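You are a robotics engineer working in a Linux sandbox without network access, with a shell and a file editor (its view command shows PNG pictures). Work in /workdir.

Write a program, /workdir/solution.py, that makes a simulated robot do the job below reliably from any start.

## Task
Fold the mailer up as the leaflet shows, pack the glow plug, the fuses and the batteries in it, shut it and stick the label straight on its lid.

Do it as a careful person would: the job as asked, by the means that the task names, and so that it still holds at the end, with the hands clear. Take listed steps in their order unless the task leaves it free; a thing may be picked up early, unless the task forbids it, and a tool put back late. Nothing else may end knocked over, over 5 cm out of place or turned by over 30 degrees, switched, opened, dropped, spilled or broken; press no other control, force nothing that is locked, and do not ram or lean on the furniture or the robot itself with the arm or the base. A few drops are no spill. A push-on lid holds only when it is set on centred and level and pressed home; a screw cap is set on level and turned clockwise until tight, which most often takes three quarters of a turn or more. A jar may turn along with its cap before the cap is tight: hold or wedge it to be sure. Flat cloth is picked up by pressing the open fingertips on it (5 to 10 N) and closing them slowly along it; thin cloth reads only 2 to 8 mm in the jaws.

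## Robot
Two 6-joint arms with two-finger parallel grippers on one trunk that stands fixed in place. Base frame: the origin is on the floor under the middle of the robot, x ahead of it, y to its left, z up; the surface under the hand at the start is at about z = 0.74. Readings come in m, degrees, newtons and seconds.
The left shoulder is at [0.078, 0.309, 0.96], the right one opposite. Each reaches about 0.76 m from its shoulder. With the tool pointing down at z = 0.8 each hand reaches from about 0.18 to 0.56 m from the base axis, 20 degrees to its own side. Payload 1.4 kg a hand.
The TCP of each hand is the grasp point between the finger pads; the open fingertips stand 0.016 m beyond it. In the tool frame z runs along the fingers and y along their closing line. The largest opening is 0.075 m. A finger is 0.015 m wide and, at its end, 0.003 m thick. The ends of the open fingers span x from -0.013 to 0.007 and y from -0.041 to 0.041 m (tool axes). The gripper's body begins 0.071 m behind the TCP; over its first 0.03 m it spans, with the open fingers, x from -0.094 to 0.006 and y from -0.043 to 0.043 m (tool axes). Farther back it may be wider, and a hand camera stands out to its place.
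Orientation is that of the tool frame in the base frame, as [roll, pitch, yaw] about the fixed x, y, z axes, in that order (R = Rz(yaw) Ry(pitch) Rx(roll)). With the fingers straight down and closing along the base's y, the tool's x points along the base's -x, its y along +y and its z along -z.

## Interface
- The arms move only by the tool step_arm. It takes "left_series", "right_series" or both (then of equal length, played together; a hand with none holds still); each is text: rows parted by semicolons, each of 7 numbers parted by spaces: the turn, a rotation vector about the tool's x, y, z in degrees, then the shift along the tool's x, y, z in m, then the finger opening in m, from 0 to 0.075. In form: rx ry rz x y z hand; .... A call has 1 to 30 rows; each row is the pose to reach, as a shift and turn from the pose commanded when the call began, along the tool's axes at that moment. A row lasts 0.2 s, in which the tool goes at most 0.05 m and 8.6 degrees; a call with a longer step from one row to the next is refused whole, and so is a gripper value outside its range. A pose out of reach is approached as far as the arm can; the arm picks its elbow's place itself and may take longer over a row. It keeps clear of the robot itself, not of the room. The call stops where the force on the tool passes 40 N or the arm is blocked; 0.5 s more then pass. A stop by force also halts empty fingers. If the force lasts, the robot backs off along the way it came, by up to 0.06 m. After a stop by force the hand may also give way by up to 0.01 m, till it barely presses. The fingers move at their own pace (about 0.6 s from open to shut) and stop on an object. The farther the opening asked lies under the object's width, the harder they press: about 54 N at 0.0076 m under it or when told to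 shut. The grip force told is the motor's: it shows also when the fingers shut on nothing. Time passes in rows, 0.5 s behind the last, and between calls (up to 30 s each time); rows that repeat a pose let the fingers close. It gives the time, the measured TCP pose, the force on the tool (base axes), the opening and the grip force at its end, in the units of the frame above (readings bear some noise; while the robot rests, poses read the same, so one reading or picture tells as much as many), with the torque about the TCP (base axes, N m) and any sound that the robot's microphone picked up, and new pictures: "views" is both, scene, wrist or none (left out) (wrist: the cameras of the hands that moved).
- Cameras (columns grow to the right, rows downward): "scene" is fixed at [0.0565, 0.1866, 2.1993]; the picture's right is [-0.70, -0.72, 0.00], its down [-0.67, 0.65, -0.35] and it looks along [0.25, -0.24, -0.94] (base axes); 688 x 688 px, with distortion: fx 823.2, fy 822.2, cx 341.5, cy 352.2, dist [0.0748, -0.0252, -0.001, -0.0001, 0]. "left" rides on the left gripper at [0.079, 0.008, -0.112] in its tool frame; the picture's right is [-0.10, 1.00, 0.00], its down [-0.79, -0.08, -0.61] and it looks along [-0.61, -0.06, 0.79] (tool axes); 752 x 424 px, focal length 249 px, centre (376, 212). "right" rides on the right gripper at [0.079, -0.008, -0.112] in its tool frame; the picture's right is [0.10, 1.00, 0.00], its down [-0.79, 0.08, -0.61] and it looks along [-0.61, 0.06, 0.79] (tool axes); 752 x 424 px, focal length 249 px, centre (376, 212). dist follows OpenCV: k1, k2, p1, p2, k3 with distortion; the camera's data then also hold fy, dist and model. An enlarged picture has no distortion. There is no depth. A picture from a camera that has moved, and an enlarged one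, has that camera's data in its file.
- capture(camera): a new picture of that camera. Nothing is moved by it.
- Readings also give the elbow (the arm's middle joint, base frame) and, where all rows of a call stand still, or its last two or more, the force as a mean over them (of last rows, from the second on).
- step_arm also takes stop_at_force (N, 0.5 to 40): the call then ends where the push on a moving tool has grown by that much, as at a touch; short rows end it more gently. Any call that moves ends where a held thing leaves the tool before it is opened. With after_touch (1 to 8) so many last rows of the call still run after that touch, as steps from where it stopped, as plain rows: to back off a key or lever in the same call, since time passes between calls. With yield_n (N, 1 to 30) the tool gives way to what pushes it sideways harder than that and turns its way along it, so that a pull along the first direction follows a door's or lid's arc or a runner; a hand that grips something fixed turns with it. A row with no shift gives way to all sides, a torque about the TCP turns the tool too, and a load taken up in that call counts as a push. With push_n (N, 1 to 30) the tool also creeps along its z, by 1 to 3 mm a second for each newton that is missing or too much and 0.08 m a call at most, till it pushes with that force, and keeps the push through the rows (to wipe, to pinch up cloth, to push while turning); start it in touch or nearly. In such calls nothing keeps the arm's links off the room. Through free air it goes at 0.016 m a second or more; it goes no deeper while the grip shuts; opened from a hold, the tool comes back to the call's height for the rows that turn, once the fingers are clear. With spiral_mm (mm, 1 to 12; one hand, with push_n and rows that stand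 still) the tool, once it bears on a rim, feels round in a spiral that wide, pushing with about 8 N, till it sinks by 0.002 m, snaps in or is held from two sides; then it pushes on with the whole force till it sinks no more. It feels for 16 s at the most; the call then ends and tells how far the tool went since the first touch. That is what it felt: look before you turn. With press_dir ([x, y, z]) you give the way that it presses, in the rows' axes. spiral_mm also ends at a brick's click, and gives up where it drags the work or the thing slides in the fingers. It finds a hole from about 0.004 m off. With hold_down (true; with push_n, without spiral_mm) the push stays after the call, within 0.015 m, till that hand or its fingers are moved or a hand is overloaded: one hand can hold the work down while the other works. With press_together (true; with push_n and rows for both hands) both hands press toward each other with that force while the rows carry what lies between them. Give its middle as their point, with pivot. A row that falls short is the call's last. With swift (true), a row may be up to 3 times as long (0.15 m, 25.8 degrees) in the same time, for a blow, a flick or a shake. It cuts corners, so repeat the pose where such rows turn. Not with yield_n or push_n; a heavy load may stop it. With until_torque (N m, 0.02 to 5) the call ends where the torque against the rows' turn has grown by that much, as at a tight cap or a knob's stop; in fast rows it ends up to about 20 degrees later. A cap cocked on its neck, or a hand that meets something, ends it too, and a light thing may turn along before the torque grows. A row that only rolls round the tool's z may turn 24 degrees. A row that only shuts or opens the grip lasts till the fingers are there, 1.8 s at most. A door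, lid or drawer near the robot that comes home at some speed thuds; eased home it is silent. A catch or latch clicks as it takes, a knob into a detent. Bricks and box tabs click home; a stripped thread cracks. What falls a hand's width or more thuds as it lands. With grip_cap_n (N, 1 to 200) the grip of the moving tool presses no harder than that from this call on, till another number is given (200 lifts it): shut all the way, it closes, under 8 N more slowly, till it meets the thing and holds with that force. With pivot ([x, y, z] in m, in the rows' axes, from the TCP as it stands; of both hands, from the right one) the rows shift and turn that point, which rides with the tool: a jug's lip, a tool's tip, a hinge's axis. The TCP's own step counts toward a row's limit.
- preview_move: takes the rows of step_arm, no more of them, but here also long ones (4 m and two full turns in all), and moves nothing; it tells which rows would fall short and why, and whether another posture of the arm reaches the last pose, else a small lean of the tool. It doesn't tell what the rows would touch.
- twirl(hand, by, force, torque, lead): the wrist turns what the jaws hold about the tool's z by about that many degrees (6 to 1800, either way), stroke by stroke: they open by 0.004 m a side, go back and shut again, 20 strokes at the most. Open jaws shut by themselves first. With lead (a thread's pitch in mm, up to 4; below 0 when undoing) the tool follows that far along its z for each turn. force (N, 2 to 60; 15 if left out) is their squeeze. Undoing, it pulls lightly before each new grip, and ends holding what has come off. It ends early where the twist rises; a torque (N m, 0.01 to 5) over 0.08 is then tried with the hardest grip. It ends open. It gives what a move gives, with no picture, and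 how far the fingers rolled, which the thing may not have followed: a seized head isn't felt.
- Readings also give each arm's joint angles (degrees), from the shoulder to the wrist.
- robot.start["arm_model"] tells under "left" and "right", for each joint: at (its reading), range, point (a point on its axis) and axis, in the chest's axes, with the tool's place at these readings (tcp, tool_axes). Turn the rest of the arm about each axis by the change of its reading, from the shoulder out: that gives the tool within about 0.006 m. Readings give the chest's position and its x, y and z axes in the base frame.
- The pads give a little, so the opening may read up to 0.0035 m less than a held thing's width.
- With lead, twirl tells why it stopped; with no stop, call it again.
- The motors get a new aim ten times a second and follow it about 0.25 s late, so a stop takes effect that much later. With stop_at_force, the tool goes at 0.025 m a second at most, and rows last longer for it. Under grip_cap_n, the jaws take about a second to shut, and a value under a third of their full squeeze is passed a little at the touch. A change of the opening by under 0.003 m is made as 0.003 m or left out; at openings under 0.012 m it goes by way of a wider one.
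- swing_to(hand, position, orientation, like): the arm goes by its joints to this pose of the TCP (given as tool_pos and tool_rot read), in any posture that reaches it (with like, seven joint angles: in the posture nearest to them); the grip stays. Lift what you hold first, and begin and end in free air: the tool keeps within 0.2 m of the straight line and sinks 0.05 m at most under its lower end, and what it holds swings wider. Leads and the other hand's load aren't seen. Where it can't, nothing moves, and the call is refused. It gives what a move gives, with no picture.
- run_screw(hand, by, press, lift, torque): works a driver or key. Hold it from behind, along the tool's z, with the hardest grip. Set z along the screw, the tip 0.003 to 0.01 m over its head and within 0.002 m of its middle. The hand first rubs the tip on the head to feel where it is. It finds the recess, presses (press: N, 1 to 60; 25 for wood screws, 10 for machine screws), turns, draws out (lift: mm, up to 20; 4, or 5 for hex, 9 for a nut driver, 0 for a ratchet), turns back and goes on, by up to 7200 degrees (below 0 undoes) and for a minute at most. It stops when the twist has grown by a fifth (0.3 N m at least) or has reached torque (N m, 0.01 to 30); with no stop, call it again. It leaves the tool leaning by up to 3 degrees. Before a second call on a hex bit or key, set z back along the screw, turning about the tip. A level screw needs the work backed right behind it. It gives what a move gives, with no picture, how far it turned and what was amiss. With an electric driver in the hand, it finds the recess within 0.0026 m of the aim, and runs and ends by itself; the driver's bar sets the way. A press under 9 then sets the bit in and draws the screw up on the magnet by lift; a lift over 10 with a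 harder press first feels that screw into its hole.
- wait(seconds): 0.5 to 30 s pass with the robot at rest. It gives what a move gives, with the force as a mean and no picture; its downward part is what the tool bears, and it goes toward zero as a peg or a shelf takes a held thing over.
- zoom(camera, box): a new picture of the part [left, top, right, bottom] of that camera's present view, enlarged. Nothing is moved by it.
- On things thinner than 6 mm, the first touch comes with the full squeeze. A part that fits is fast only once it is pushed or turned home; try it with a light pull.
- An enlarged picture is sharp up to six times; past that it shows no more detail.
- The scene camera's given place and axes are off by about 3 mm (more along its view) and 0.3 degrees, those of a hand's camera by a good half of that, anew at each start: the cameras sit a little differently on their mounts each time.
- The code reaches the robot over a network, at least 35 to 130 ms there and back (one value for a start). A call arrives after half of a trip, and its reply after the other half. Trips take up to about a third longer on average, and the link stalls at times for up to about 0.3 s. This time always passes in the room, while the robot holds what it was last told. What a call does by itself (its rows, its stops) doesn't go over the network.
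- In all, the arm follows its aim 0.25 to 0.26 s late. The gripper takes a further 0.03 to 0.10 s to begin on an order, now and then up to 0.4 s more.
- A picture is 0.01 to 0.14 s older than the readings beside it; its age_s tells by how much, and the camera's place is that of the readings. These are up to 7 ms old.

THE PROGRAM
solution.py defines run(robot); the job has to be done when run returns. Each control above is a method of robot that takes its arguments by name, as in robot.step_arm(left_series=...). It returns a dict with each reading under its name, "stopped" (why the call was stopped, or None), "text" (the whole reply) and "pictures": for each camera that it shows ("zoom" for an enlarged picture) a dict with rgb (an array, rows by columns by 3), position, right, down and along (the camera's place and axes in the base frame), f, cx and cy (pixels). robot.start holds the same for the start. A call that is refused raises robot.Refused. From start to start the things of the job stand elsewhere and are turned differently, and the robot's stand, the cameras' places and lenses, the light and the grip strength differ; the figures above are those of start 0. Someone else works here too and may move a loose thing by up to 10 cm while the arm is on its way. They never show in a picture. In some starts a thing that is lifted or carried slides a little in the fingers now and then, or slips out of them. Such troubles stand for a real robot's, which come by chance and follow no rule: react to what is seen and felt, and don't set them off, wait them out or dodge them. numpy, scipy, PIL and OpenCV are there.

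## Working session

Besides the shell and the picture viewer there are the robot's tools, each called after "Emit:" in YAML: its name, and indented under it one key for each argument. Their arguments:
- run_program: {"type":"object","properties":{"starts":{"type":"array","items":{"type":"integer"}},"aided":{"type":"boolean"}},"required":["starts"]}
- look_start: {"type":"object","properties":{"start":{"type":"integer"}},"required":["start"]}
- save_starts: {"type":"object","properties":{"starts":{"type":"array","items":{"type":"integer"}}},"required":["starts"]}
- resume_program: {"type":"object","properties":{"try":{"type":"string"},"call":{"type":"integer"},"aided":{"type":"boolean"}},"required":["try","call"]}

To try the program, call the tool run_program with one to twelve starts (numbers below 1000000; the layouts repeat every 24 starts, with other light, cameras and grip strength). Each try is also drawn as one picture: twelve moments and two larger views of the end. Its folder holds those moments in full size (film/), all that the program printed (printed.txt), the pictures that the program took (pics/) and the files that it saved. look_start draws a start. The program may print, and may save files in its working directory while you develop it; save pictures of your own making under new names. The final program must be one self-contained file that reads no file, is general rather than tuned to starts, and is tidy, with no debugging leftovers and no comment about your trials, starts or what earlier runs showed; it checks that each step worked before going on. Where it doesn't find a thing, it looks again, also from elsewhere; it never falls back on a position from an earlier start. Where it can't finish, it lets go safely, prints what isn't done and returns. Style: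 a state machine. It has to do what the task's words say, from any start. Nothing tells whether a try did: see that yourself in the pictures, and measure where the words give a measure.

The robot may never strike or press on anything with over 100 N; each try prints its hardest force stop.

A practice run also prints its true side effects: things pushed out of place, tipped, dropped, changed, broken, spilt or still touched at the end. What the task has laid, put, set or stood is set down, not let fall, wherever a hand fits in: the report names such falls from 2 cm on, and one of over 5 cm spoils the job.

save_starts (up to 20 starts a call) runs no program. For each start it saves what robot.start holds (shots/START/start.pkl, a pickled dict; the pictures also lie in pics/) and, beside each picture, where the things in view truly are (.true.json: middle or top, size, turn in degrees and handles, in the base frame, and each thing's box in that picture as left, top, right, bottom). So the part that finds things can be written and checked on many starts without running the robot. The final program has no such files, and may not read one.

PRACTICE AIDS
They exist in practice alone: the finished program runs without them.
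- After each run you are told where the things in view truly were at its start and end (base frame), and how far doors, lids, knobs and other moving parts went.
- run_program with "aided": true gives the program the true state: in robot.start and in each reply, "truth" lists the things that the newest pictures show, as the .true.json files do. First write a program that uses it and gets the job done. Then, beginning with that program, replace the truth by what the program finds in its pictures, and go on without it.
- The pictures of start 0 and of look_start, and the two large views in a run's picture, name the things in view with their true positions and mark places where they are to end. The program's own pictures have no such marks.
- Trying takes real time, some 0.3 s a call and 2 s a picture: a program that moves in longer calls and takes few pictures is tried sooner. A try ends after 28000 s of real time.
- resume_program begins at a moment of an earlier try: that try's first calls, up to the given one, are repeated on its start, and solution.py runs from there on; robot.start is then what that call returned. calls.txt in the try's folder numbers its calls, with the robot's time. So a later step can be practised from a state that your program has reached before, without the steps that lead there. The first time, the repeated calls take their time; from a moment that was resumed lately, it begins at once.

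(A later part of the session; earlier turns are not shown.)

```bash
cd /workdir; cat src/40_skills.py
```

```text
# ---------------------------------------------------------------- skills

HOLD = 22       # the force with which a hand holds the mailer down
CLAMPED = 81    # at this angle of the front and the back wall, their ears still clear a side that is not yet raised
FLAP_STOP = 116     # at this angle the flap meets the folded wings
DRAG = 10       # that with which a fingertip bears on what it drags


def shelf_distance(X):
    """How near points come to the shelf that the robot's arms stand on."""
    return np.max([X[:, 0] - 155, abs(X[:, 1]) - 425, X[:, 2] - 170], 0).min()


def apart(X, Y):
    return cKDTree(X).query(Y)[0].min()


def longest(tracks):
    """Of hands, each with a track, the first with the longest one."""
    arm, track = max(tracks, key=lambda entry: len(entry[1]))
    if len(track) < 2:
        raise Trouble('the mailer is out of reach')
    return arm, track


class Worker:
    """The movements that the job is made of. Poses are given in the mailer's frame."""

    def __init__(self, robot):
        self.rig = Rig(robot)
        self.left, self.right = self.rig.arms['left'], self.rig.arms['right']
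        self.hand = {1: self.right, -1: self.left}
        self.mailer = Tracker(self.rig)
        self.angles = self.mailer.angles
        self.cartons, self.label = goods(), Label()
        self.things = self.cartons + [self.label]
        self.tabs = Counter()               # by a side's sign: how many of its two tabs have clicked home
        self.front_enough = 70              # the angle that the front wall has to keep
        self.wings_enough = 86              # from this angle on, a wing is expected to slip inside its wall
        self.near, self.far = 348, 625      # from where to where ahead of the robot the table is known to be free

    def at(self, T):
        return self.mailer.M @ T

    def way(self, v):
        return self.mailer.M[:3, :3] @ v

    def where(self, arm):
        return inv(self.mailer.M) @ arm.true_pose()

    @staticmethod
    def up(arm, height):
        """The path on which a hand eases off and rises to a height."""
        path = Path(arm).by(NO_FORCE, rows=1 + int(np.linalg.norm(arm.force) > 8))
        rise = height - path.pose[2, 3]
        return path.by(UP * rise, within=np.inf) if rise > 3 else path

    def room(self, X, but=None):
        """How near points come to the robot's own shelf or the things on the table."""
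        things = [thing.distance(X).min() for thing in self.things if thing.T is not None and thing is not but]
        return min([shelf_distance(X)] + things)

    def clearance(self, arm, poses, shape=None, but=None):
        """How near a hand in these poses comes to the mailer or to anything else."""
        X = np.vstack([arm.body(T, shape) for T in poses])
        return min(self.room(X, but), card_distance(self.angles, apply(inv(self.mailer.M), X)))

    def other(self, arm):
        return self.left if arm is self.right else self.right

    def nearest_first(self):
        return (self.left, self.right) if self.mailer.M[1, 3] > 0 else (self.right, self.left)

    def route(self, arm, T, height=80, alone=True):
        """A path that rises to a height and goes on to a pose of the base frame, by a detour where it must."""
        other = self.other(arm).body(self.other(arm).true_pose())

        def room(poses):
            hands = [apart(arm.body(step), other) - 14 for step in poses if alone]
            return min([self.clearance(arm, poses)] + hands)

        start = self.up(arm, height).pose
        enough = min(22, room([start, T]) - 3)
        detours = [(0, 0, 0), (0, 0, 70), (-70, 0, 30), (-110, 0, 90), (-40, 0, 150), (0, 90 * arm.side, 20), self.way([0, -110, 0])]
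        hub = pose([330, 260 * arm.side, 150], blend(start, T, 0.5)[:3, :3])
        ways = [(start, shifted(start, a), *via, shifted(T, b), T) for a in detours for b in detours for via in ([], [hub])]
        paths = []
        for way in sorted(ways, key=lambda way: sum(gap(*leg)[0] for leg in zip(way, way[1:]))):
            path = self.up(arm, height).grip(0)
            first = len(path.rows) - 1
            if all(max(gap(start, step)) <= 1 or arm.posture(step) is not None for step in way):
                for step in way:
                    if max(gap(path.pose, step)) > 1.5:
                        path.swing(step)
                paths.append((room([arm.forward(row[0]) for row in path.rows[first:]]), path))
                if paths[-1][0] >= enough:
                    break
        LOG(*['   !route', arm.name, max(p[0] for p in paths), enough, start[:3, 3], T[:3, 3], who()]) if paths and max(p[0] for p in paths) < enough else 0
        if not paths:
            raise Trouble('the %s hand cannot reach its place' % arm.name)
        return max(paths, key=lambda entry: entry[0])[1]

    def go(self, *goals, height=80, **options):
        """Takes hands to poses of the base frame. One waits for the other as long as it takes to keep them apart."""
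        paths = [self.route(arm, T, height, len(goals) == 1) for arm, T in goals]
        if len(paths) == 2:
            tracks = [[path.arm.body(path.arm.forward(row[0])) for row in path.rows] for path in paths]

            def merit(delay):
                n = max(map(len, tracks)) + abs(delay)
                rows = [np.clip(np.arange(n) - max(0, way * delay), 0, len(track) - 1) for track, way in zip(tracks, (1, -1))]
                return min(45, *[apart(tracks[0][i], tracks[1][j]) for i, j in zip(*rows)]) - abs(delay) / 10

            delay = max((0, 4, -4, 9, -9, len(tracks[1]), -len(tracks[0])), key=merit)
            paths[delay < 0].rows[:0] = paths[delay < 0].rows[:1] * abs(delay)
        self.rig.play(*paths, **options)
        self.rig.rest()
        for arm, T in goals:
            if arm.slack or gap(arm.true_pose(), T)[0] > 12:
                LOG('RESYNC', arm.name, arm.slack, (arm.true_pose() - T)[:3, 3])
                self.rig.swing_to(arm, arm.aim - arm.offset)

    def park(self, *arms, beyond=()):
        """Takes hands out to their own sides, beyond the mailer and these poses, from where their cameras overlook it."""
        y = np.clip([T[1, 3] for T in (self.mailer.M, *beyond)], -130, 160)
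        self.go(*[(arm, pose([300, arm.side * (305 + max(arm.side * y)), 190], attitude(165 * arm.side, (150 * arm.side, 12)))) for arm in arms])

    def look(self):
        """Checks the mailer's place and creases with the hands' cameras."""
        if not self.mailer.observe(*map(self.rig.picture, HANDS)):
            raise Trouble('the mailer is not to be seen')

    def review(self, *creases):
        """Looks at the whole mailer from both sides, with an open mind about these creases."""
        self.park(self.left, self.right)
        self.mailer.expect({name: self.angles[name] for name in creases}, UNSURE)
        self.look()

    def approach(self, height, *goals, **options):
        """Takes hands to this height above their places and looks; again if the mailer has been moved."""
        for _ in range(3):
            before = self.mailer.M
            self.go(*[(arm, self.at(raised(T, height))) for arm, T in goals], height=max(height, 80), **options)
            self.look()
            if max(gap(before, self.mailer.M)) < 15:
                return
        raise Trouble('the mailer does not lie still')

    def hold(self, arm, T, force, against=NO_FORCE):
        """A hand comes down on the card and presses."""
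        T = self.at(T)
        against = self.way(against)
        path = Path(arm).grip(0).to(shifted(T, UP * 12), rows=3).dwell().to(T, -UP * 2, rows=2).dwell()
        self.rig.play(path.to(T, (against - UP * force) / 2, rows=2))
        if abs(arm.true_pose()[2, 3] - T[2, 3]) > 14:
            raise Trouble('the %s hand did not come down on the card' % arm.name)
        excess = np.clip(arm.felt[2] - force / 2, -4, 10)
        self.rig.play(Path(arm).to(T, against - UP * (force - excess), rows=2))
        REP('hold', arm)

    def pinch(self, arm, T, depth=45, force=30):
        """Takes a panel between the fingers."""
        self.rig.play(Path(arm).grip(30).to(self.at(shifted(T, -T[:3, 2] * depth)), rows=2).to(self.at(T), step=15))
        self.rig.settle(arm, self.at(T), 2.5)
        self.rig.play(Path(arm).grip(0).dwell(3), grip_cap_n=force)
        REP('pinched', arm)
        if arm.width < 1:
            raise Trouble('the fingers missed the card')

    def unpinch(self, arm):
        path = Path(arm).to(arm.true_pose(), rows=2).grip(30).dwell(3)
        self.rig.play(path.by(-path.pose[:3, 2] * 60), grip_cap_n=200)

    def clamp(self, arm, sign):
        """Takes hold of the front and the back wall by the ears at one side, and draws them nearly upright."""
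        bias = 1
        for _ in range(6):
            walls = np.array([self.angles[name] for name in WALLS])
            reach = next((r for r in range(35, 45) if on_ears(self.angles, sign, r)[1] < OPEN), 45)
            path = Path(arm)
            for t in np.r_[0, 0, np.linspace(0, 1, 9)]:
                T, opening = on_ears({**self.angles, **dict(zip(WALLS, walls + t * (CLAMPED + 2 - walls)))}, sign, reach)
                above = not path.rows
                path.grip(opening).to(self.at(shifted(T, [0, bias, 10 * above])), -UP * min(18, 2 * len(path.rows)), rows=1 + 2 * above)
            self.rig.play(path.dwell())
            self.mailer.expect(dict.fromkeys(WALLS, CLAMPED), UNSURE)
            self.look()
            REP('clamped r%d est %.1f %.1f' % (reach, self.angles['front'], self.angles['back']), arm)
            front, back = (self.angles[name] for name in WALLS)
            if reach < 39 and abs(front - back) < 7 and abs(front + back - 2 * CLAMPED) < 14:
                return
            bias += np.clip(0.25 * (front - back), -2.5, 2.5) * (reach < 39)
            self.rig.play(self.up(arm, 80))
            self.mailer.expect({name: min(self.angles[name], 76) for name in WALLS}, 6)
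            self.look()
        raise Trouble('the front and the back wall do not come upright')

    def set_walls(self, move, goal):
        """The holding hand takes the front and the back wall from where they were last seen to this angle."""
        holder, wanted = self.hand[-move.sign], dict.fromkeys(WALLS, goal)
        if move.holding == 'pinch':
            self.rig.play(Path(holder).by(NO_FORCE, force=self.way([0, goal - 90, -16]), rows=2))
            return
        now, then = (ear_spots(angles, -move.sign) for angles in (self.angles, {**self.angles, **wanted}))
        spans = [(back - front)[1:] for front, back in (now, then)]
        R = turn(np.array([np.clip(bearing(spans[1]) - bearing(spans[0]), -6, 6), 0, 0]))
        T = self.at(pose(then.mean(0) - R @ now.mean(0), R) @ inv(self.mailer.M) @ holder.forward(holder.aim))
        change = np.linalg.norm(spans[1]) - np.linalg.norm(spans[0])
        LOG('   set_walls roll %.1f change %.1f' % (bearing(spans[1]) - bearing(spans[0]), change))
        opening = max(holder.opening + change * (abs(change) > 1.5), 13)
        self.rig.play(Path(holder).grip(opening).to(T, holder.force, rows=3).dwell())
        self.mailer.expect(wanted, 5)

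    def withdraw(self, height, *arms):
        self.rig.play(*[self.up(arm, height) for arm in arms])
        self.look()

    def touch(self, move):
        """One hand holds the mailer, and the other comes against the card where the bend begins."""
        arm, holder, bend = self.hand[move.sign], self.hand[-move.sign], move.bend
        touch, aside = bend.pose(bend.start), bend.aside(bend.start)
        above, beside = move.above, move.beside
        if move.holding == 'pinch':
            self.park(arm)
            self.approach(90, (holder, move.held))
            self.pinch(holder, move.held)
            self.rig.play(Path(holder).to(holder.true_pose(), -UP * 16, rows=2))
            self.approach(80, (arm, above))
        elif move.holding == 'clamp':
            self.approach(90, (holder, move.held), (arm, above))
            self.clamp(holder, -move.sign)
        else:
            self.approach(80, (holder, move.held), (arm, above))
            self.hold(holder, move.held, np.clip(4.5 * bend.push, 19, HOLD), aside * min(6, 2 + bend.inward))
        self.mailer.expect({name: self.angles[name] for name in bend.outcome(bend.start)}, 5)
        self.mailer.expect({bend.crease: bend.start}, UNSURE)
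        height = touch[2, 3] - standing(touch[:3, :3], 0, 0, 0, bend.opening(bend.start))[2, 3]
        down = -UP * np.interp(height, [0, 3], [3.5 if isinstance(bend, Lift) else 1, 0])
        path = Path(arm).grip(bend.opening(bend.start)).to(self.at(above)).to(self.at(blend(above, beside, 0.75))).to(self.at(beside), down, rows=2)
        self.rig.play(path.to(self.at(touch), down - self.way(aside) * bend.inward, rows=3).dwell())
        error = self.where(arm)[:3, 3] - touch[:3, 3]
        LOG('touch', bend.crease, error, 'F', self.mailer.M[:3, :3].T @ arm.felt)
        if isinstance(bend, Lift):
            bend.shift = np.clip(error, -6, 6)
        elif np.linalg.norm(error) > 15:
            raise Trouble('the fingers did not get behind the ' + bend.panel)

    def follow(self, arm, bend, start, goal):
        path = Path(arm)
        for angle in np.linspace(start, goal, int((goal - start) / 11) + 2)[1:]:
            path.grip(bend.opening(angle)).to(self.at(bend.pose(angle)), self.way(bend.force(angle)), 10 if isinstance(bend, Lift) else 30)
        return path

    def stroke(self, arm, bend, goal):
        """Bends a crease towards the goal, harder while the fingers lag behind, and tells the angle reached."""
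        angles = np.arange(bend.start, goal + 30)
        places = np.array([bend.pose(angle)[:3, 3] for angle in angles])
        marks = [bend.start] + [mark for mark in bend.marks if bend.start + 20 < mark < goal - 12] + [goal] * 4
        for start, mark in zip(marks, marks[1:]):
            self.rig.play(self.follow(arm, bend, start, mark))
            here = self.where(arm)[:3, 3]
            misses = np.linalg.norm(places - here, axis=1)
            reached = angles[misses.argmin()]
            REP('   stroke %.0f/%.0f off %.0f push %.1f out %.1f' % (reached, mark, misses.min(), bend.push, bend.outward), arm)
            if misses.min() > 32 or reached > goal - 2 - bend.inward / 2:
                break
            along, across = bend.directions(reached)
            bend.push += np.clip(0.2 * (bend.pose(mark)[:3, 3] - here) @ across, -1, 2)
            if reached > 50:
                bend.outward += np.clip(0.2 * (places[misses.argmin()] - here) @ along, -1, 2.5)
        return reached

    def release(self, arm, bend, angle):
        """The fingers go back with the card until it stays, and get clear of it."""
        path, rest = Path(arm), bend.left_at(angle)
        for step in np.linspace(angle, rest, int((angle - rest) / 15) + 2)[1:]:
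            path.to(self.at(shifted(bend.pose(step), bend.aside(step) * 12 * isinstance(bend, Lift))))
< truncated lines 280-325 >
....rig.play(Path(arm).by(self.way(AWAY[bend.panel]) * 4).by(UP * 60), grip_cap_n=200)
        self.look()

    def roll(self, move):
        """Raises a side, rolls it in between the front and the back wall, and draws its tabs into their slots."""
        arm, roll = self.hand[move.sign], move.bend
        self.touch(move)
        self.rig.play(self.follow(arm, roll, roll.start, 90))
        self.set_walls(move, 88)
        self.rig.play(self.follow(arm, roll, 90, 155))
        if any(self.curl(move, goal) for goal in (88, 86.5, 89)):
            self.rig.play(self.follow(arm, roll, 220, move.goal).dwell())
            REP('rolled', arm)
            self.set_walls(move, 90.5)
            self.mailer.expect({roll.crease: 57, roll.top: 50, roll.panel: 62}, UNSURE)
            self.lock(arm, move.sign)
        else:
            self.mailer.expect({roll.crease: min(50, self.angles[roll.crease]), roll.top: 45, roll.panel: 15}, UNSURE)
        self.rig.play(self.up(arm, 80 if self.tabs[move.sign] else 125))
        REP('up', arm)
        self.let_off(move)

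    def curl(self, move, goal):
        """Turns the inner wall down between the front and the back wall, set to this angle. Tells whether it has passed.

        If these lean in, it lands on them; if they lean out, their ears stand in its way.
        """
        arm, roll = self.hand[move.sign], move.bend
        for _ in range(2):
            self.mailer.expect({name: roll.angles(155)[name] for name in (roll.crease, roll.top, roll.panel)}, 10)
            self.mailer.expect({SIDES[move.sign] + ear: 90 for ear in (' front ear', ' back ear')}, 5)
            self.look()
            REP('at155 est %.1f %.1f' % (self.angles['front'], self.angles['back']), arm, self.hand[-move.sign])
            if self.angles[roll.crease] < 70:
                return False
            if max(abs(self.angles[name] - goal) for name in WALLS) < 2:
                break
            self.set_walls(move, goal)
        self.rig.play(self.follow(arm, roll, 155, 220).dwell(2))
        REP('curled', arm)
        if self.where(arm)[2, 3] < roll.pose(220)[2, 3] + 13:
            return True
        self.rig.play(Path(arm).grip(roll.opening(155)).to(self.at(roll.pose(155)), rows=4))
        return False

    def lock(self, arm, sign):
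        """Fingers astride a rolled side work at it until its tabs click home, and open."""
        before, place = self.rig.clicks, arm.true_pose()[:3, 3]
        place[2] = min(place[2], 20)
        for pinch in (8, 6, 10, 5, 8):
            self.squeeze(arm, sign, place)
            if 4 < arm.width < 11 and self.rig.clicks < before + 2:
                self.draw_down(arm, pinch)
            if arm.width < 4 or self.rig.clicks > before:
                break
            self.rig.play(Path(arm).to(arm.true_pose()).grip(arm.width + 6).dwell())
        self.count_tabs(sign, self.rig.clicks - before)
        self.rig.play(Path(arm).to(arm.true_pose(), rows=2).grip(arm.width + 22).dwell(2), grip_cap_n=200)

    def count_tabs(self, sign, clicks):
        """Two tabs in their slots lock a side, and two locked sides the walls between them."""
        self.tabs[sign] += clicks
        if self.tabs[sign]:
            self.mailer.know(double_wall(sign), 3 * (self.tabs[sign] < 2))
        if min(self.tabs[1], self.tabs[-1]) >= 2:
            self.mailer.know(dict.fromkeys(WALLS, 90), 0)

    def squeeze(self, arm, sign, place):
        """Shuts a double wall. The hand rocks outward meanwhile, which lifts the tabs over the base."""
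        inward, outward, upright = (pose(place, self.way(leaning(31, lean, sign))) for lean in (-7, 4, 0))
        self.rig.play(Path(arm).to(inward, step=10).grip(0).dwell(2).to(outward, rows=3).dwell().to(upright).dwell(), grip_cap_n=25)
        REP('squeezed', arm)

    def draw_down(self, arm, pinch):
        """Grips a shut double wall so lightly that the fingers slide down it, and take the inner wall along."""
        self.rig.play(Path(arm).to(arm.true_pose()).grip(arm.width + 4).dwell())
        self.rig.play(Path(arm).grip(0).dwell(4), grip_cap_n=pinch)
        REP('regripped %d' % pinch, arm)
        self.rig.play(Path(arm).by(-UP * 2, force=-UP * 21, rows=5).dwell())
        REP('slid', arm)

    def seat(self, arm, sign, y):
        """Presses a double wall down by its top, which drives its tabs home."""
        T, before = standing(leaning(28, 0, sign), sign * 88.5, y, WALL + 1), self.rig.clicks
        self.approach(85, (arm, T))
        self.hold(arm, T, 18)
        self.rig.play(Path(arm).dwell(3))
        self.count_tabs(sign, self.rig.clicks - before)
        self.withdraw(85, arm)

    def relock(self, arm, sign):
        """Takes a double wall between the fingers again, and works at its tabs."""
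        T = pose([sign * 88, 0, 20], leaning(31, 0, sign))
        self.approach(85, (arm, T))
        self.rig.play(Path(arm).grip(36).dwell(3).to(self.at(T), step=15))
        self.lock(arm, sign)
        self.withdraw(90, arm)

    def crease_flap(self, arm, holder, sign):
        """Takes the flap between the fingers and turns it over as far as the wrist allows."""
        def grasp(lid, flap):
            return self.at(on_flap({**self.angles, 'lid': lid, 'flap': flap}, sign))

        def through(*stages):
            path = Path(arm)
            for lid, flap in between(stages):
                path.to(grasp(lid, flap))
            return path

        T = on_flap(self.angles, sign)
        self.approach(80, (arm, shifted(T, -T[:3, 2] * 55)), (holder, on_wall(-sign)))
        self.hold(holder, on_wall(-sign), 20)
        start = self.angles['lid'], self.angles['flap']
        self.pinch(arm, on_flap(self.angles, sign), 52)
        far = next(flap for flap in range(104, 60, -2) if arm.solve(grasp(-14, flap + 4), arm.aim)[1] < 1)
        self.rig.play(through(start, (-14, far)).dwell(2))
        REP('turned %d' % far, arm)
        self.rig.wait(2)
        self.rig.play(through((-14, far), (0, KEPT * far)))
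        self.unpinch(arm)
        self.mailer.expect({'flap': KEPT * far, 'lid': 0}, UNSURE)
        self.withdraw(90, holder)

    def astride(self, arm, sign, panel, *stages):
        """The path through stages of lid angle, flap angle, the hand's lean, its opening, and its push along the lid and down."""
        path = Path(arm)
        for lid, flap, lean, opening, along, down in between(stages):
            T = on_corner({**self.angles, 'lid': lid, 'flap': flap}, sign, lean, opening, panel)
            path.grip(opening).to(self.at(T), self.way([0, sin(lid), -cos(lid)]) * along - UP * down)
        return path

    def tuck(self, arm, sign):
        """Pinches the corner of lid and flap, and brings it down so that the flap goes in behind the front wall."""
        self.approach(0, (arm, shifted(on_corner(self.angles, sign, 10, 50, 'flap'), UP * 30)))
        lid, flap = self.angles['lid'], self.angles['flap']
        T = self.at(on_corner(self.angles, sign, 10, 50, 'flap'))
        self.rig.play(Path(arm).grip(50).to(shifted(T, UP * 15), rows=3))
        self.rig.settle(arm, shifted(T, UP * 15), 2)
        self.rig.play(Path(arm).to(T, -UP, rows=2))
        REP('landed', arm)
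        low = 76, FLAP_STOP, 42, 39, 3.5, 3
        self.rig.play(self.astride(arm, sign, 'flap', (lid, flap, 10, 50, 1, 0), (max(lid, 5), flap + 15, 10, 50, 5, 0), (max(lid, 8), 95, 8, 50, 6, 0),
                                   (max(lid, 14), FLAP_STOP, 3, 44, 7, 0), (max(lid, 24), FLAP_STOP, 0, 39, 7, 0), (45, FLAP_STOP, 15, 39, 5, 1), low),
                      grip_cap_n=15)
        REP('over', arm)
        if gap(arm.true_pose(), arm.forward(arm.aim))[0] > 25:
            self.wings_enough = max(self.wings_enough, min(self.angles[side + ' wing'] for side in SIDES.values()) + 3)
            raise Trouble('a wing does not go in')
        self.rig.play(self.astride(arm, sign, 'lid', low, (77, 105, 18, 42, 0, 3), (80, 95, 15, 58, 0, 4), (91, 90, 15, 58, 0, 14)).dwell(3), grip_cap_n=200)
        self.rig.play(self.up(arm, 140))
        self.mailer.expect({'lid': 88, 'flap': 90}, UNSURE)
        self.review()

    def passable(self, arm, poses):
        """These poses, up to the first in which a hand cannot work on the mailer."""
        def fits(T):
            home, X = arm.points[0] - T[:3, 3], arm.body(T, UPPER_POINTS)
            return (abs(wrap(bearing(T[:3, 0]) - bearing(home))) < 120 and np.linalg.norm(home[:2]) < 575
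                    and X[:, 2].min() > 15 and shelf_distance(X) > 30 and self.room(arm.body(T)) > 12
                    and all(arm.posture(step) is not None for step in (T, raised(T, 90))))

        return list(takewhile(fits, poses))

    def trail(self, arm, spot, course):
        """The poses in which a fingertip can follow a spot of the mailer along a course, as far as it can."""
        places, best = [apply(M, spot) for M in course], []
        places = list(takewhile(lambda place: place[0] > self.near and np.linalg.norm((place - arm.points[0])[:2]) < 590, places))
        if len(places) < 2:
            return best
        home = bearing(arm.points[0] - places[0])
        for lean, camera in product((22, 36, 10, 50), (0, 50 * arm.side, -50 * arm.side, 95 * arm.side, -95 * arm.side)):
            poses = [standing(attitude(home + camera, (home, lean)), *place) for place in places]
            if len(best) < len(poses) and self.passable(arm, [poses[len(best)]]) and self.clearance(arm, poses[:1], UPPER_POINTS) > 12:
                best = max(best, self.passable(arm, poses), key=len)
        return best

    def land(self, *tracks):
        """Sets shut fingers down, with care, at the starts of their tracks, and presses."""
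        self.rig.play(*[Path(arm).grip(0).to(shifted(track[0], UP * 12), rows=3) for arm, track in tracks])
        for arm, track in tracks:
            self.rig.settle(arm, shifted(track[0], UP * 12), 2)
        self.rig.play(*[Path(arm).to(track[0], -UP * 2, rows=2).to(track[0], -UP * DRAG, rows=3).dwell() for arm, track in tracks])
        LOG('landed', *[((arm.true_pose() - track[0])[:3, 3], arm.felt) for arm, track in tracks])

    def haul(self, *tracks, down=0.0):
        """Hands follow their tracks in step, pressing down with this force, and make up for their lag in the end."""
        paths = [Path(arm) for arm, _ in tracks]
        for path, (_, track) in zip(paths, tracks):
            for A, B in zip(track, track[1:]):
                step = (B - A)[:3, 3]
                path.to(B, down * (0.5 * step / max(np.linalg.norm(step), 8) - UP), 45, rows=2)
        self.rig.play(*[path.dwell() for path in paths])
        for _ in range(2):
            lags = [(arm, (track[-1] - arm.true_pose())[:3, 3] * [1, 1, 0]) for arm, track in tracks]
            REP('hauling lag %s' % [round(np.linalg.norm(lag)) for _, lag in lags], *[arm for arm, _ in lags])
            if not 5 < max(np.linalg.norm(lag) for _, lag in lags) < 40:
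                break
            self.rig.play(*[Path(arm).by(lag, force=arm.force, rows=2).dwell() for arm, lag in lags])

    def lift_off(self, *arms):
        """Hands that have slid something relax where they are, and rise."""
        self.rig.play(*[Path(arm).to(arm.true_pose(), rows=3).by(UP * 80) for arm in arms])

    def reach_for(self, *tracks):
        """Takes hands above the starts of their tracks. Tells whether the mailer still lies where it did, and the tracks as they now lie."""
        before = self.mailer.M
        self.approach(90, *[(arm, inv(before) @ track[0]) for arm, track in tracks])
        if max(gap(before, self.mailer.M)) > 20:
            return []
        return [(arm, [self.at(inv(before) @ T) for T in track]) for arm, track in tracks]

    def steer(self, course):
        """Takes the mailer by its front wall along a course of poses, as far as one grip reaches."""
        tracks = [(arm, self.passable(arm, [M @ on_front(self.angles, camera, 18, 15) for M in course]))
                  for camera in (0, 180) for arm in self.nearest_first()]
        arm, track = longest(tracks)
        G = inv(course[0]) @ track[0]
        self.park(self.other(arm), beyond=track)
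        if self.reach_for((arm, track)):
            self.pinch(arm, G, force=20)
            held, start = shifted(G, (self.where(arm) - G)[:3, 3] * [1, 1, 0]), arm.true_pose()
            self.haul((arm, [M @ held for M in course[:len(track)]]))
            self.mailer.follow(held[:3, 3], arm.true_pose()[:3, 3], turn_of((arm.true_pose() @ inv(start))[:3, :3])[2])
            self.unpinch(arm)
            self.look()

    def slide(self, course):
        """Slides the mailer along a straight course with a fingertip, as far as it reaches."""
        spots = sorted(flat_spots(self.angles), key=lambda spot: np.linalg.norm(spot - MIDDLE[:3, 3]))[:6]
        arm, track = longest((arm, self.trail(arm, spot, course)) for spot in spots for arm in self.nearest_first())
        self.park(self.other(arm), beyond=track)
        self.drag_mailer((arm, track))

    def swivel(self, course):
        """Turns the mailer along a course with a fingertip of each hand, as far as they reach."""
        def clear(ends):
            lines = [np.linspace(arm.points[0], T[:3, 3], 12)[:, :2] for arm, T in zip(arms, ends)]
            return apart(*lines) > 170 and apart(*[arm.body(T) for arm, T in zip(arms, ends)]) > 60

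        def leverage(steps):
            return (len(steps) - 1) * gap(*steps[0])[0] if steps else 0

        arms, best = (self.left, self.right), []
        pairs = product(*[[self.trail(arm, spot, course[:9]) for spot in flat_spots(self.angles)] for arm in arms])
        for steps in sorted((list(zip(*pair)) for pair in pairs), key=leverage, reverse=True):
            if leverage(steps) > leverage(best):
                best = max(best, list(takewhile(clear, steps)), key=leverage)
        if not best:
            raise Trouble('the mailer is out of reach')
        self.drag_mailer(*zip(arms, zip(*best)))

    def drag_mailer(self, *tracks):
        """Fingertips drag the mailer along their tracks. It slips a little under them."""
        LOG('tracks', *[(arm.name, (inv(self.mailer.M) @ track[0])[:2, 3], track[0][:2, 3], track[-1][:2, 3], len(track), round(bearing(track[0][:3, 0])), round(np.degrees(np.arccos(-track[0][2, 2])))) for arm, track in tracks])
        if tracks := self.reach_for(*tracks):
            self.land(*tracks)
            before = np.array([arm.true_pose()[:3, 3] for arm, _ in tracks])
            self.haul(*tracks, down=DRAG)
            after = before + 0.8 * ([arm.true_pose()[:3, 3] for arm, _ in tracks] - before)
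            twist = wrap(bearing(after[-1] - after[0]) - bearing(before[-1] - before[0]))
            self.mailer.follow(apply(inv(self.mailer.M), before.mean(0)), after.mean(0), twist)
            LOG('hauled', self.mailer.x[24:27], true_place())
            self.lift_off(*[arm for arm, _ in tracks])
            self.look()
```

```bash
cd /workdir; sed -n 278,328p src/40_skills.py; cat src/00_geom.py src/10_arm.py
```

```text
        for step in np.linspace(angle, rest, int((angle - rest) / 15) + 2)[1:]:
            path.to(self.at(shifted(bend.pose(step), bend.aside(step) * 12 * isinstance(bend, Lift))))
        self.mailer.expect(bend.outcome(angle), 6)
        self.rig.play(path.by(self.way(bend.aside(rest)) * 12).by(-path.pose[:3, 2] * 55))

    def fold(self, move):
        """Bends a crease past the angle at which it is to stay, lets it set, and looks at it."""
        arm = self.hand[move.sign]
        self.touch(move)
        reached = self.stroke(arm, move.bend, move.goal)
        if move.goal > 60:
            self.rig.wait(3)
            REP('   dwell', arm)
        self.release(arm, move.bend, reached)
        self.let_off(move)

    def let_off(self, move):
        """Both hands rise from the mailer after a move, and look at it."""
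        arm, holder = self.hand[move.sign], self.hand[-move.sign]
        if move.holding == 'pinch':
            self.rig.play(self.up(arm, 90))
            self.unpinch(holder)
        self.withdraw(90, arm, holder)

    def prise(self, move):
        """Presses on the card, draws the other finger in to a flat panel's edge, and tips the hand back."""
        arm, bend = self.hand[move.sign], move.bend
        self.park(self.other(arm))
        self.approach(50, (arm, bend.first))
        T, rest = self.at(bend.first), bend.left_at(move.goal)
        self.rig.play(Path(arm).grip(OPEN).to(shifted(T, UP * 8), rows=3))
        self.rig.settle(arm, shifted(T, UP * 8))
        for _ in range(4):
            self.rig.play(Path(arm).to(T, -UP * 2, rows=2).to(T, -UP * 16, rows=3).dwell())
            self.rig.play(Path(arm).grip(OPEN - 13).dwell(3), grip_cap_n=25)
            REP('prise', arm)
            bend.first, bend.width = pose(self.where(arm)[:3, 3], bend.first[:3, :3]), arm.width
            path = Path(arm).grip(40).dwell(2)
            for angle in np.linspace(bend.start, move.goal, 8)[1:]:
                path.to(self.at(bend.pose(angle)), -UP * 18)
            self.rig.play(path.dwell(2), grip_cap_n=9)
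            REP('prised', arm)
            if arm.width > 48:      # the edge has not slipped from the finger
                break
            self.rig.play(Path(arm).by(NO_FORCE, force=-UP * 6).grip(OPEN).dwell(3))
        self.mailer.expect({bend.crease: rest}, UNSURE)
        self.rig.play(Path(arm).to(self.at(bend.pose(rest)), -UP * 4).grip(OPEN).dwell(2))
        self.rig.play(Path(arm).by(self.way(AWAY[bend.panel]) * 4).by(UP * 60), grip_cap_n=200)
        self.look()

    def roll(self, move):
"""Folds a roll-end mailer, packs three cartons in it, shuts it and labels it.

Lengths are in millimetres, angles in degrees and forces in newtons; heights count from the table top.
The mailer's frame has its origin under the middle of the base, +y towards the lid and +x to the right.
A hand's pose is that of the middle of its fingertips, with the tool's axes.
"""
import re
from collections import Counter
from itertools import product, takewhile

import cv2
import numpy as np
from scipy.ndimage import map_coordinates
from scipy.spatial import cKDTree
from scipy.spatial.transform import Rotation

TABLE_Z = 740.0
UP = np.array([0.0, 0.0, 1.0])
HANDS = ('left', 'right')


class Trouble(Exception):
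    """A step did not go as it should."""


# ---------------------------------------------------------------- geometry

def sin(a):
    return np.sin(np.radians(a))


def cos(a):
    return np.cos(np.radians(a))


def wrap(a, period=360):
    return (a + period / 2) % period - period / 2


def unit(v):
    return np.asarray(v, float) / np.linalg.norm(v)


def heading(a):
    return np.array([cos(a), sin(a), 0.0])


def bearing(v):
    return np.degrees(np.arctan2(v[1], v[0]))


def turn(v):
    """Rotation matrix of a rotation vector."""
    return cv2.Rodrigues(np.radians(np.asarray(v, float)))[0]


def turn_of(R):
    return np.degrees(Rotation.from_matrix(R).as_rotvec())


def pose(p=(0, 0, 0), R=None):
    T = np.eye(4)
    T[:3, 3] = p
    if R is not None:
        T[:3, :3] = R
    return T


def flat_pose(x, y, yaw):
    return pose([x, y, 0], turn(UP * yaw))


def inv(T):
    return pose(-T[:3, :3].T @ T[:3, 3], T[:3, :3].T)


def apply(T, X):
    return np.asarray(X, float) @ T[:3, :3].T + T[:3, 3]


def shifted(T, v):
    return pose(T[:3, 3] + v, T[:3, :3])


def blend(A, B, t):
    return pose(A[:3, 3] + (B[:3, 3] - A[:3, 3]) * t, A[:3, :3] @ turn(turn_of(A[:3, :3].T @ B[:3, :3]) * t))


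def gap(A, B):
    """Distance and angle between two poses."""
    return np.linalg.norm(A[:3, 3] - B[:3, 3]), np.linalg.norm(turn_of(A[:3, :3].T @ B[:3, :3]))


def rigid(axes):
    u, _, v = np.linalg.svd(np.array(axes, float).T)
    return u @ v


def attitude(camera, *leans):
    """Fingers down and the camera at a bearing; then the hand's top leans, by (bearing, angle) in turn."""
    R = np.column_stack([heading(camera), heading(camera - 90), -UP])
    for towards, angle in leans:
        R = turn(heading(towards + 90) * angle) @ R
    return R


def rectangle(x0, x1, y0, y1):
    return np.array([(x0, y0), (x1, y0), (x1, y1), (x0, y1)], float)


def outside(outline, X):
    """How far points lie outside a convex, anticlockwise outline (negative: inside)."""
    edge = np.roll(outline, -1, 0) - outline
    normal = np.c_[edge[:, 1], -edge[:, 0]] / np.linalg.norm(edge, axis=1)[:, None]
    return (X[..., :2] @ normal.T - (outline * normal).sum(1)).max(-1)


def slope(f, x, h=0.05):
    """Jacobian by differences."""
    y = f(x)
    return np.array([(f(x + h * e) - y) / h for e in np.eye(len(x))]).T


# ---------------------------------------------------------------- arms

JOINTS = [0, 1, 3, 4, 5, 6]
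TIP = pose([1, 0, 16])                                            # the fingertips, seen from the TCP
SERVO_GIVE = np.degrees(1 / np.array([80, 80, 80, 13, 13, 10.0]))   # degrees per N m
GEAR_GIVE = np.array([0.08, 0.065, 0.065, 0.2, 0.2, 0.2])         # the part that the readings miss
FRICTION = np.array([0.45, 1.1, 0.85, 0.65, 0.65, 0.65])          # how far a joint trails its command
SAG = np.array([0, -0.14, -0.03, 0, 0, 0])
NO_FORCE = np.zeros(3)
OPEN = 75


def finger_points(opening=0.0):
    """Points on the two fingers, in the hand's frame."""
    points = []
    for z in np.arange(0, -72, -1.5):
        back = np.interp(z, [-71, -51, 0], [-96, -56, -6])
        thick = np.interp(z, [-76, -26, -16, 0], [25, 8, 6, 3])
        points += [(x, s * (opening / 2 + t), z) for x in np.linspace(back, 6, 5) for t in (0, thick) for s in (1, -1)]
    return np.array(points)


def hand_parts(opening):
    """Points on each of the convex parts that the gripper is made of."""
    fingers = [finger_points(opening)[side::2] for side in (0, 1)]
    return [BODY_POINTS * [1, 0.8, 1]] + [part for finger in fingers for part in (finger[:160], finger[150:])]


SHUT_FINGERS = finger_points()
BODY_POINTS = np.array([(x, y, z) for x in np.linspace(-95, 5, 8) for y in np.linspace(-46, 46, 7) for z in (-87, -106)])
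HAND_POINTS = np.vstack([
    SHUT_FINGERS[::7], BODY_POINTS,
    [(30 * cos(a) - 45, 30 * sin(a), -z) for a in range(0, 360, 45) for z in range(120, 241, 20)],         # motor
    [(x, y, z) for x in range(0, 101, 20) for y in (-22, 0, 22) for z in (-124, -150)]])                   # camera
UPPER_POINTS = HAND_POINTS[HAND_POINTS[:, 2] < -30]
WRIST = np.array([-45, 0, -185])
WRIST_POINTS = np.array([(x, 32 * cos(a), 32 * sin(a)) for a in range(0, 360, 30) for x in (40, 56, 72, 88)])


def standing(R, x, y, z=0.0, opening=0.0):
    """The pose in which the lowest point of the fingers is at height z."""
    return pose([x, y, z - (finger_points(opening)[:20] @ R[2]).min()], R)


class Arm:
    """Kinematics of one arm, what it was last told, and where it truly is."""

    def __init__(self, name, start):
        model = start['arm_model'][name]
        chest = np.array(start['chest position']) * 1000 - UP * TABLE_Z
        self.name = name
        self.side = 1 if name == 'left' else -1
        self.zero = np.array(model['at'])[JOINTS]
        self.low, self.high = np.array(model['range'])[JOINTS].T
        self.low[2] = max(self.low[2], 34)      # an arm that is nearly stretched does not keep its pose
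        self.points = np.array(model['point'])[JOINTS] * 1000 + chest
        self.axes = np.array([unit(a) for a in np.array(model['axis'])[JOINTS]])
        self.end = pose(np.array(model['tcp']) * 1000 + chest, rigid(model['tool_axes'])) @ TIP
        self.offset = np.zeros(6)       # true joint angles less their readings
        self.trim = np.zeros(6)         # added to the command to take out what is left of the friction
        self.sense = np.zeros(6)        # the way each joint last moved
        self.force = NO_FORCE
        self.shape = HAND_POINTS        # with those of what it carries
        self.read(start)
        self.opening = min(self.width, OPEN)
        self.resign()

    def read(self, reply):
        R = Rotation.from_euler('xyz', reply[self.name + '_tool_rot'], degrees=True).as_matrix()
        self.reading = pose(np.array(reply[self.name + '_tool_pos']) * 1000 - UP * TABLE_Z, R) @ TIP
        self.angles = self.solve(self.reading, np.array(reply[self.name + '_joint angles'])[JOINTS])[0]
        self.width = reply[self.name + '_gripper_width'] * 1000
        self.felt = np.array(reply[self.name + '_contact_force'])

    def resign(self):
        """After a stop of either arm, the robot holds the pose that it reads."""
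        self.command, self.force, self.trim = self.reading, NO_FORCE, np.zeros(6)
        self.slack = 0.0        # by how much the command is in doubt, after a stop or rows that fell short
        self.aim = self.angles + self.offset

    def forward(self, q, jacobian=False):
        T, points, axes = np.eye(4), [], []
        for point, axis, angle in zip(self.points, self.axes, q - self.zero):
            points.append(apply(T, point))
            axes.append(T[:3, :3] @ axis)
            R = turn(axis * angle)
            T = T @ pose(point - R @ point, R)
        T = T @ self.end
        if not jacobian:
            return T
        return T, np.vstack([np.radians(np.cross(axes, T[:3, 3] - points).T), np.transpose(axes)])

    def solve(self, T, q, lever=3.0):
        """Joint angles for a pose, from a guess, and by how much they miss it. A degree counts as lever millimetres."""
        def step_with(J):
            return J.T @ np.linalg.solve(J @ J.T + 0.03 * np.eye(6), error)

        weight = np.repeat([1, lever], 3)
        for _ in range(40):
            F, J = self.forward(q, True)
            error = np.r_[T[:3, 3] - F[:3, 3], turn_of(T[:3, :3] @ F[:3, :3].T)] * weight
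            if np.abs(error).max() < 0.02:
                break
            step = step_with(J * weight[:, None])
            stuck = np.where(step < 0, q <= self.low, q >= self.high)
            if stuck.any():
                step = step_with(J * np.outer(weight, ~stuck))
            last, q = q, np.clip(q + step * min(1, 25 / (np.abs(step).max() + 1e-9)), self.low, self.high)
            if np.abs(q - last).max() < 0.01:
                break
        return q, np.linalg.norm(error)

    def posture(self, T):
        """Joint angles for a pose anywhere, or None if it is out of reach."""
        swing = bearing(T[:3, 3] - self.points[0])
        roll = wrap(swing + 180 - bearing(T[:3, 0]))
        q, miss = self.solve(T, np.array([-self.side * swing, 45, 75, 50, 90, -self.side * np.clip(roll, -110, 110)]))
        return q if miss < 1 and (q > self.low + 2).all() and (q < self.high - 2).all() else None

    def body(self, T, shape=None):
        """Points on the hand in a pose, and on the motor that stands out from its wrist, away from the shoulder."""
        wrist = apply(T, WRIST)
        across = heading(bearing(wrist - self.points[0]) + 90)
        out = unit(np.cross(T[:3, 2], across))
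        motor = wrist + WRIST_POINTS @ [out, across, np.cross(out, across)]
        return np.vstack([apply(T, self.shape if shape is None else shape), motor])

    def torques(self, q, force):
        return np.degrees(self.forward(q, True)[1][:3].T @ force) / 1000

    def true_pose(self, offset=None):
        offset = self.offset if offset is None else offset
        return self.forward(self.angles + offset - GEAR_GIVE * self.torques(self.angles, self.force))

    def order(self, q, force):
        """The pose to command so that the joints come to q while the fingertips push with this force."""
        self.sense = np.clip(self.sense + (q - self.aim) / 0.05, -1, 1)
        self.trim = self.trim * np.exp(-np.abs(q - self.aim).max() / 20)
        self.aim, self.force = q, force
        lead = FRICTION * self.sense + SAG + self.trim + (SERVO_GIVE + GEAR_GIVE) * self.torques(q, force)
        return self.forward(np.clip(q - self.offset + lead, self.low, self.high))


class Path:
    """Rows of one hand: joint angles, the force to push with and the opening."""

    def __init__(self, arm):
        self.arm, self.rows = arm, []
        self.q, self.force, self.opening = arm.aim, arm.force, arm.opening

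    @property
    def pose(self):
        return self.arm.forward(self.q)

    def add(self, q, force):
        self.q, self.force = q, force
        self.rows.append((q, force, self.opening))

    def to(self, T, force=NO_FORCE, step=30, rows=1, within=12):
        """In a straight line. At the end of its reach the hand leans rather than fall short."""
        A, before = self.pose, self.force
        distance, angle = gap(A, T)
        n = int(max(rows, np.ceil(distance / step), np.ceil(angle / 7)))
        for t in np.arange(1, n + 1) / n:
            q, miss = self.arm.solve(blend(A, T, t), self.q, 0.8)
            if miss > within:
                raise Trouble('the %s hand cannot reach its place' % self.arm.name)
            self.add(q, before + (force - before) * t)
        return self

    def by(self, v, **options):
        return self.to(shifted(self.pose, v), **options)

    def swing(self, T):
        """By the joints, through free air."""
        start, goal = self.q, self.arm.posture(T)
        if goal is None:
            raise Trouble('the %s hand cannot reach its place' % self.arm.name)
        distance, angle = gap(self.pose, T)
        n = int(max(1, np.ceil(distance / 38), np.ceil(angle / 7), np.ceil(np.abs(goal - start).max() / 9)))
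        for t in np.arange(1, n + 1) / n:
            self.add(start + (goal - start) * t, NO_FORCE)
        return self

    def grip(self, opening):
        self.opening = min(opening, OPEN)
        return self

    def dwell(self, rows=1):
        for _ in range(rows):
            self.add(self.q, self.force)
        return self


class Rig:
    """The robot: plays paths and takes pictures."""

    def __init__(self, robot):
        self.robot = robot
        self.arms = {name: Arm(name, robot.start) for name in HANDS}
        self.clicks = 0
        self.resting = True

    def take(self, reply):
        for arm in self.arms.values():
            if arm.name + '_tool_pos' in reply:
                arm.read(reply)
        self.clicks += str(reply.get('heard')).count('click')
        return reply

    def play(self, *paths, loaded=False, **options):
        """Plays the paths together. Raises Trouble if the robot stops on the way or, when loaded, loses its load."""
        n, self.resting = max(len(p.rows) for p in paths), False
        arms = [p.dwell(n - len(p.rows)).arm for p in paths]
        rows = [[(p.arm.order(*p.rows[i][:2]), p.rows[i][2]) for p in paths] for i in range(n)]
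        while rows:
            rows = self.short_steps(arms, rows)
            series = {arm.name + '_series': '; '.join(self.row_text(arm, *row[k]) for row in rows[:30])
                      for k, arm in enumerate(arms)}
            reply = self.take(self.robot.step_arm(**series, **options))
            ends = [self.reached(arm, reply) for arm in arms]
            stopped, played = reply['stopped'], min(len(rows), *[row for row, _ in ends])
            for arm, (T, opening), (_, short) in zip(arms, rows[played - 1], ends):
                arm.command = blend(T, arm.reading, short / max(short, gap(T, arm.reading)[0], 1))
                arm.opening, arm.slack = opening, arm.slack + short
            if stopped and 'left the tool' in stopped and not loaded:
                played = min(int(re.search(r'\d+', stopped).group()), len(rows) - 1)
                for arm in arms:
                    arm.command, arm.slack = arm.reading, arm.slack + 1
            elif stopped:
                for arm in self.arms.values():
                    arm.resign()
                    arm.slack = 1.0
                raise Trouble(stopped)
            rows = rows[played:]
            if rows and played < 30 and max(arm.slack for arm in arms) > 25:
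                raise Trouble('a hand cannot follow its way')

    @staticmethod
    def reached(arm, reply):
        """The row at which a call has ended if an arm fell short there, and by how much it did."""
        for key, note in reply.items():
            if 'out of reach' in key and not any(name in key for name in HANDS if name != arm.name):
                short = re.search(r'short by ([\d.]+) m', note)
                return int(re.search(r'\d+', note).group()), 1 + 1000 * float(short.group(1)) if short else 10
        return 30, 0

    @staticmethod
    def short_steps(arms, rows):
        """The same rows, with more between those that lie too far apart."""
        steps, last = [], [arm.command for arm in arms]
        for row in rows:
            parts = max(int(max(d / 44, a / 8)) + 1 for d, a in map(gap, last, [T for T, _ in row]))
            for t in np.arange(1, parts + 1) / parts:
                steps.append([(blend(A, B, t), opening) for A, (B, opening) in zip(last, row)])
            last = [T for T, _ in row]
        return steps

    @staticmethod
    def row_text(arm, T, opening):
        D = TIP @ inv(arm.command) @ T @ inv(TIP)
        return ' '.join('%.5f' % v for v in np.r_[turn_of(D[:3, :3]), D[:3, 3] / 1000, opening / 1000])

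    def swing_to(self, arm, q):
        """Moves an arm to joint angles by the robot's own means, after which its command is known."""
        tool = arm.forward(q) @ inv(TIP)
        self.take(self.robot.swing_to(
            hand=arm.name, position=((tool[:3, 3] + UP * TABLE_Z) / 1000).tolist(),
            orientation=Rotation.from_matrix(tool[:3, :3]).as_euler('xyz', degrees=True).tolist(), like=np.insert(q, 2, 0).tolist()))
        self.resting = False
        self.rest()
        arm.resign()
        arm.command = tool @ TIP

    def settle(self, arm, T, within=1.5, tries=3):
        """Brings a free hand that is near a pose onto it."""
        for _ in range(tries):
            self.rest()
            if gap(arm.true_pose(), T)[0] <= within:
                break
            goal = arm.solve(T, arm.aim)[0]
            lag = arm.aim - (arm.angles + arm.offset)
            arm.trim = np.clip(arm.trim + 0.8 * lag, -1.5, 1.5)
            path = Path(arm)
            path.add(goal, NO_FORCE)
            self.play(path)

    def wait(self, seconds):
        self.take(self.robot.wait(seconds=seconds))

    def rest(self):
        """Waits until the arms have come to rest."""
        for _ in range(4):
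            if not self.resting:
                before = np.array([arm.angles for arm in self.arms.values()])
                self.wait(0.5)
                self.resting = abs(before - [arm.angles for arm in self.arms.values()]).max() < 1.2

    def picture(self, camera):
        self.rest()
        return Picture(self.take(self.robot.capture(camera=camera))['pictures'][camera], camera, self.arms.get(camera))
```

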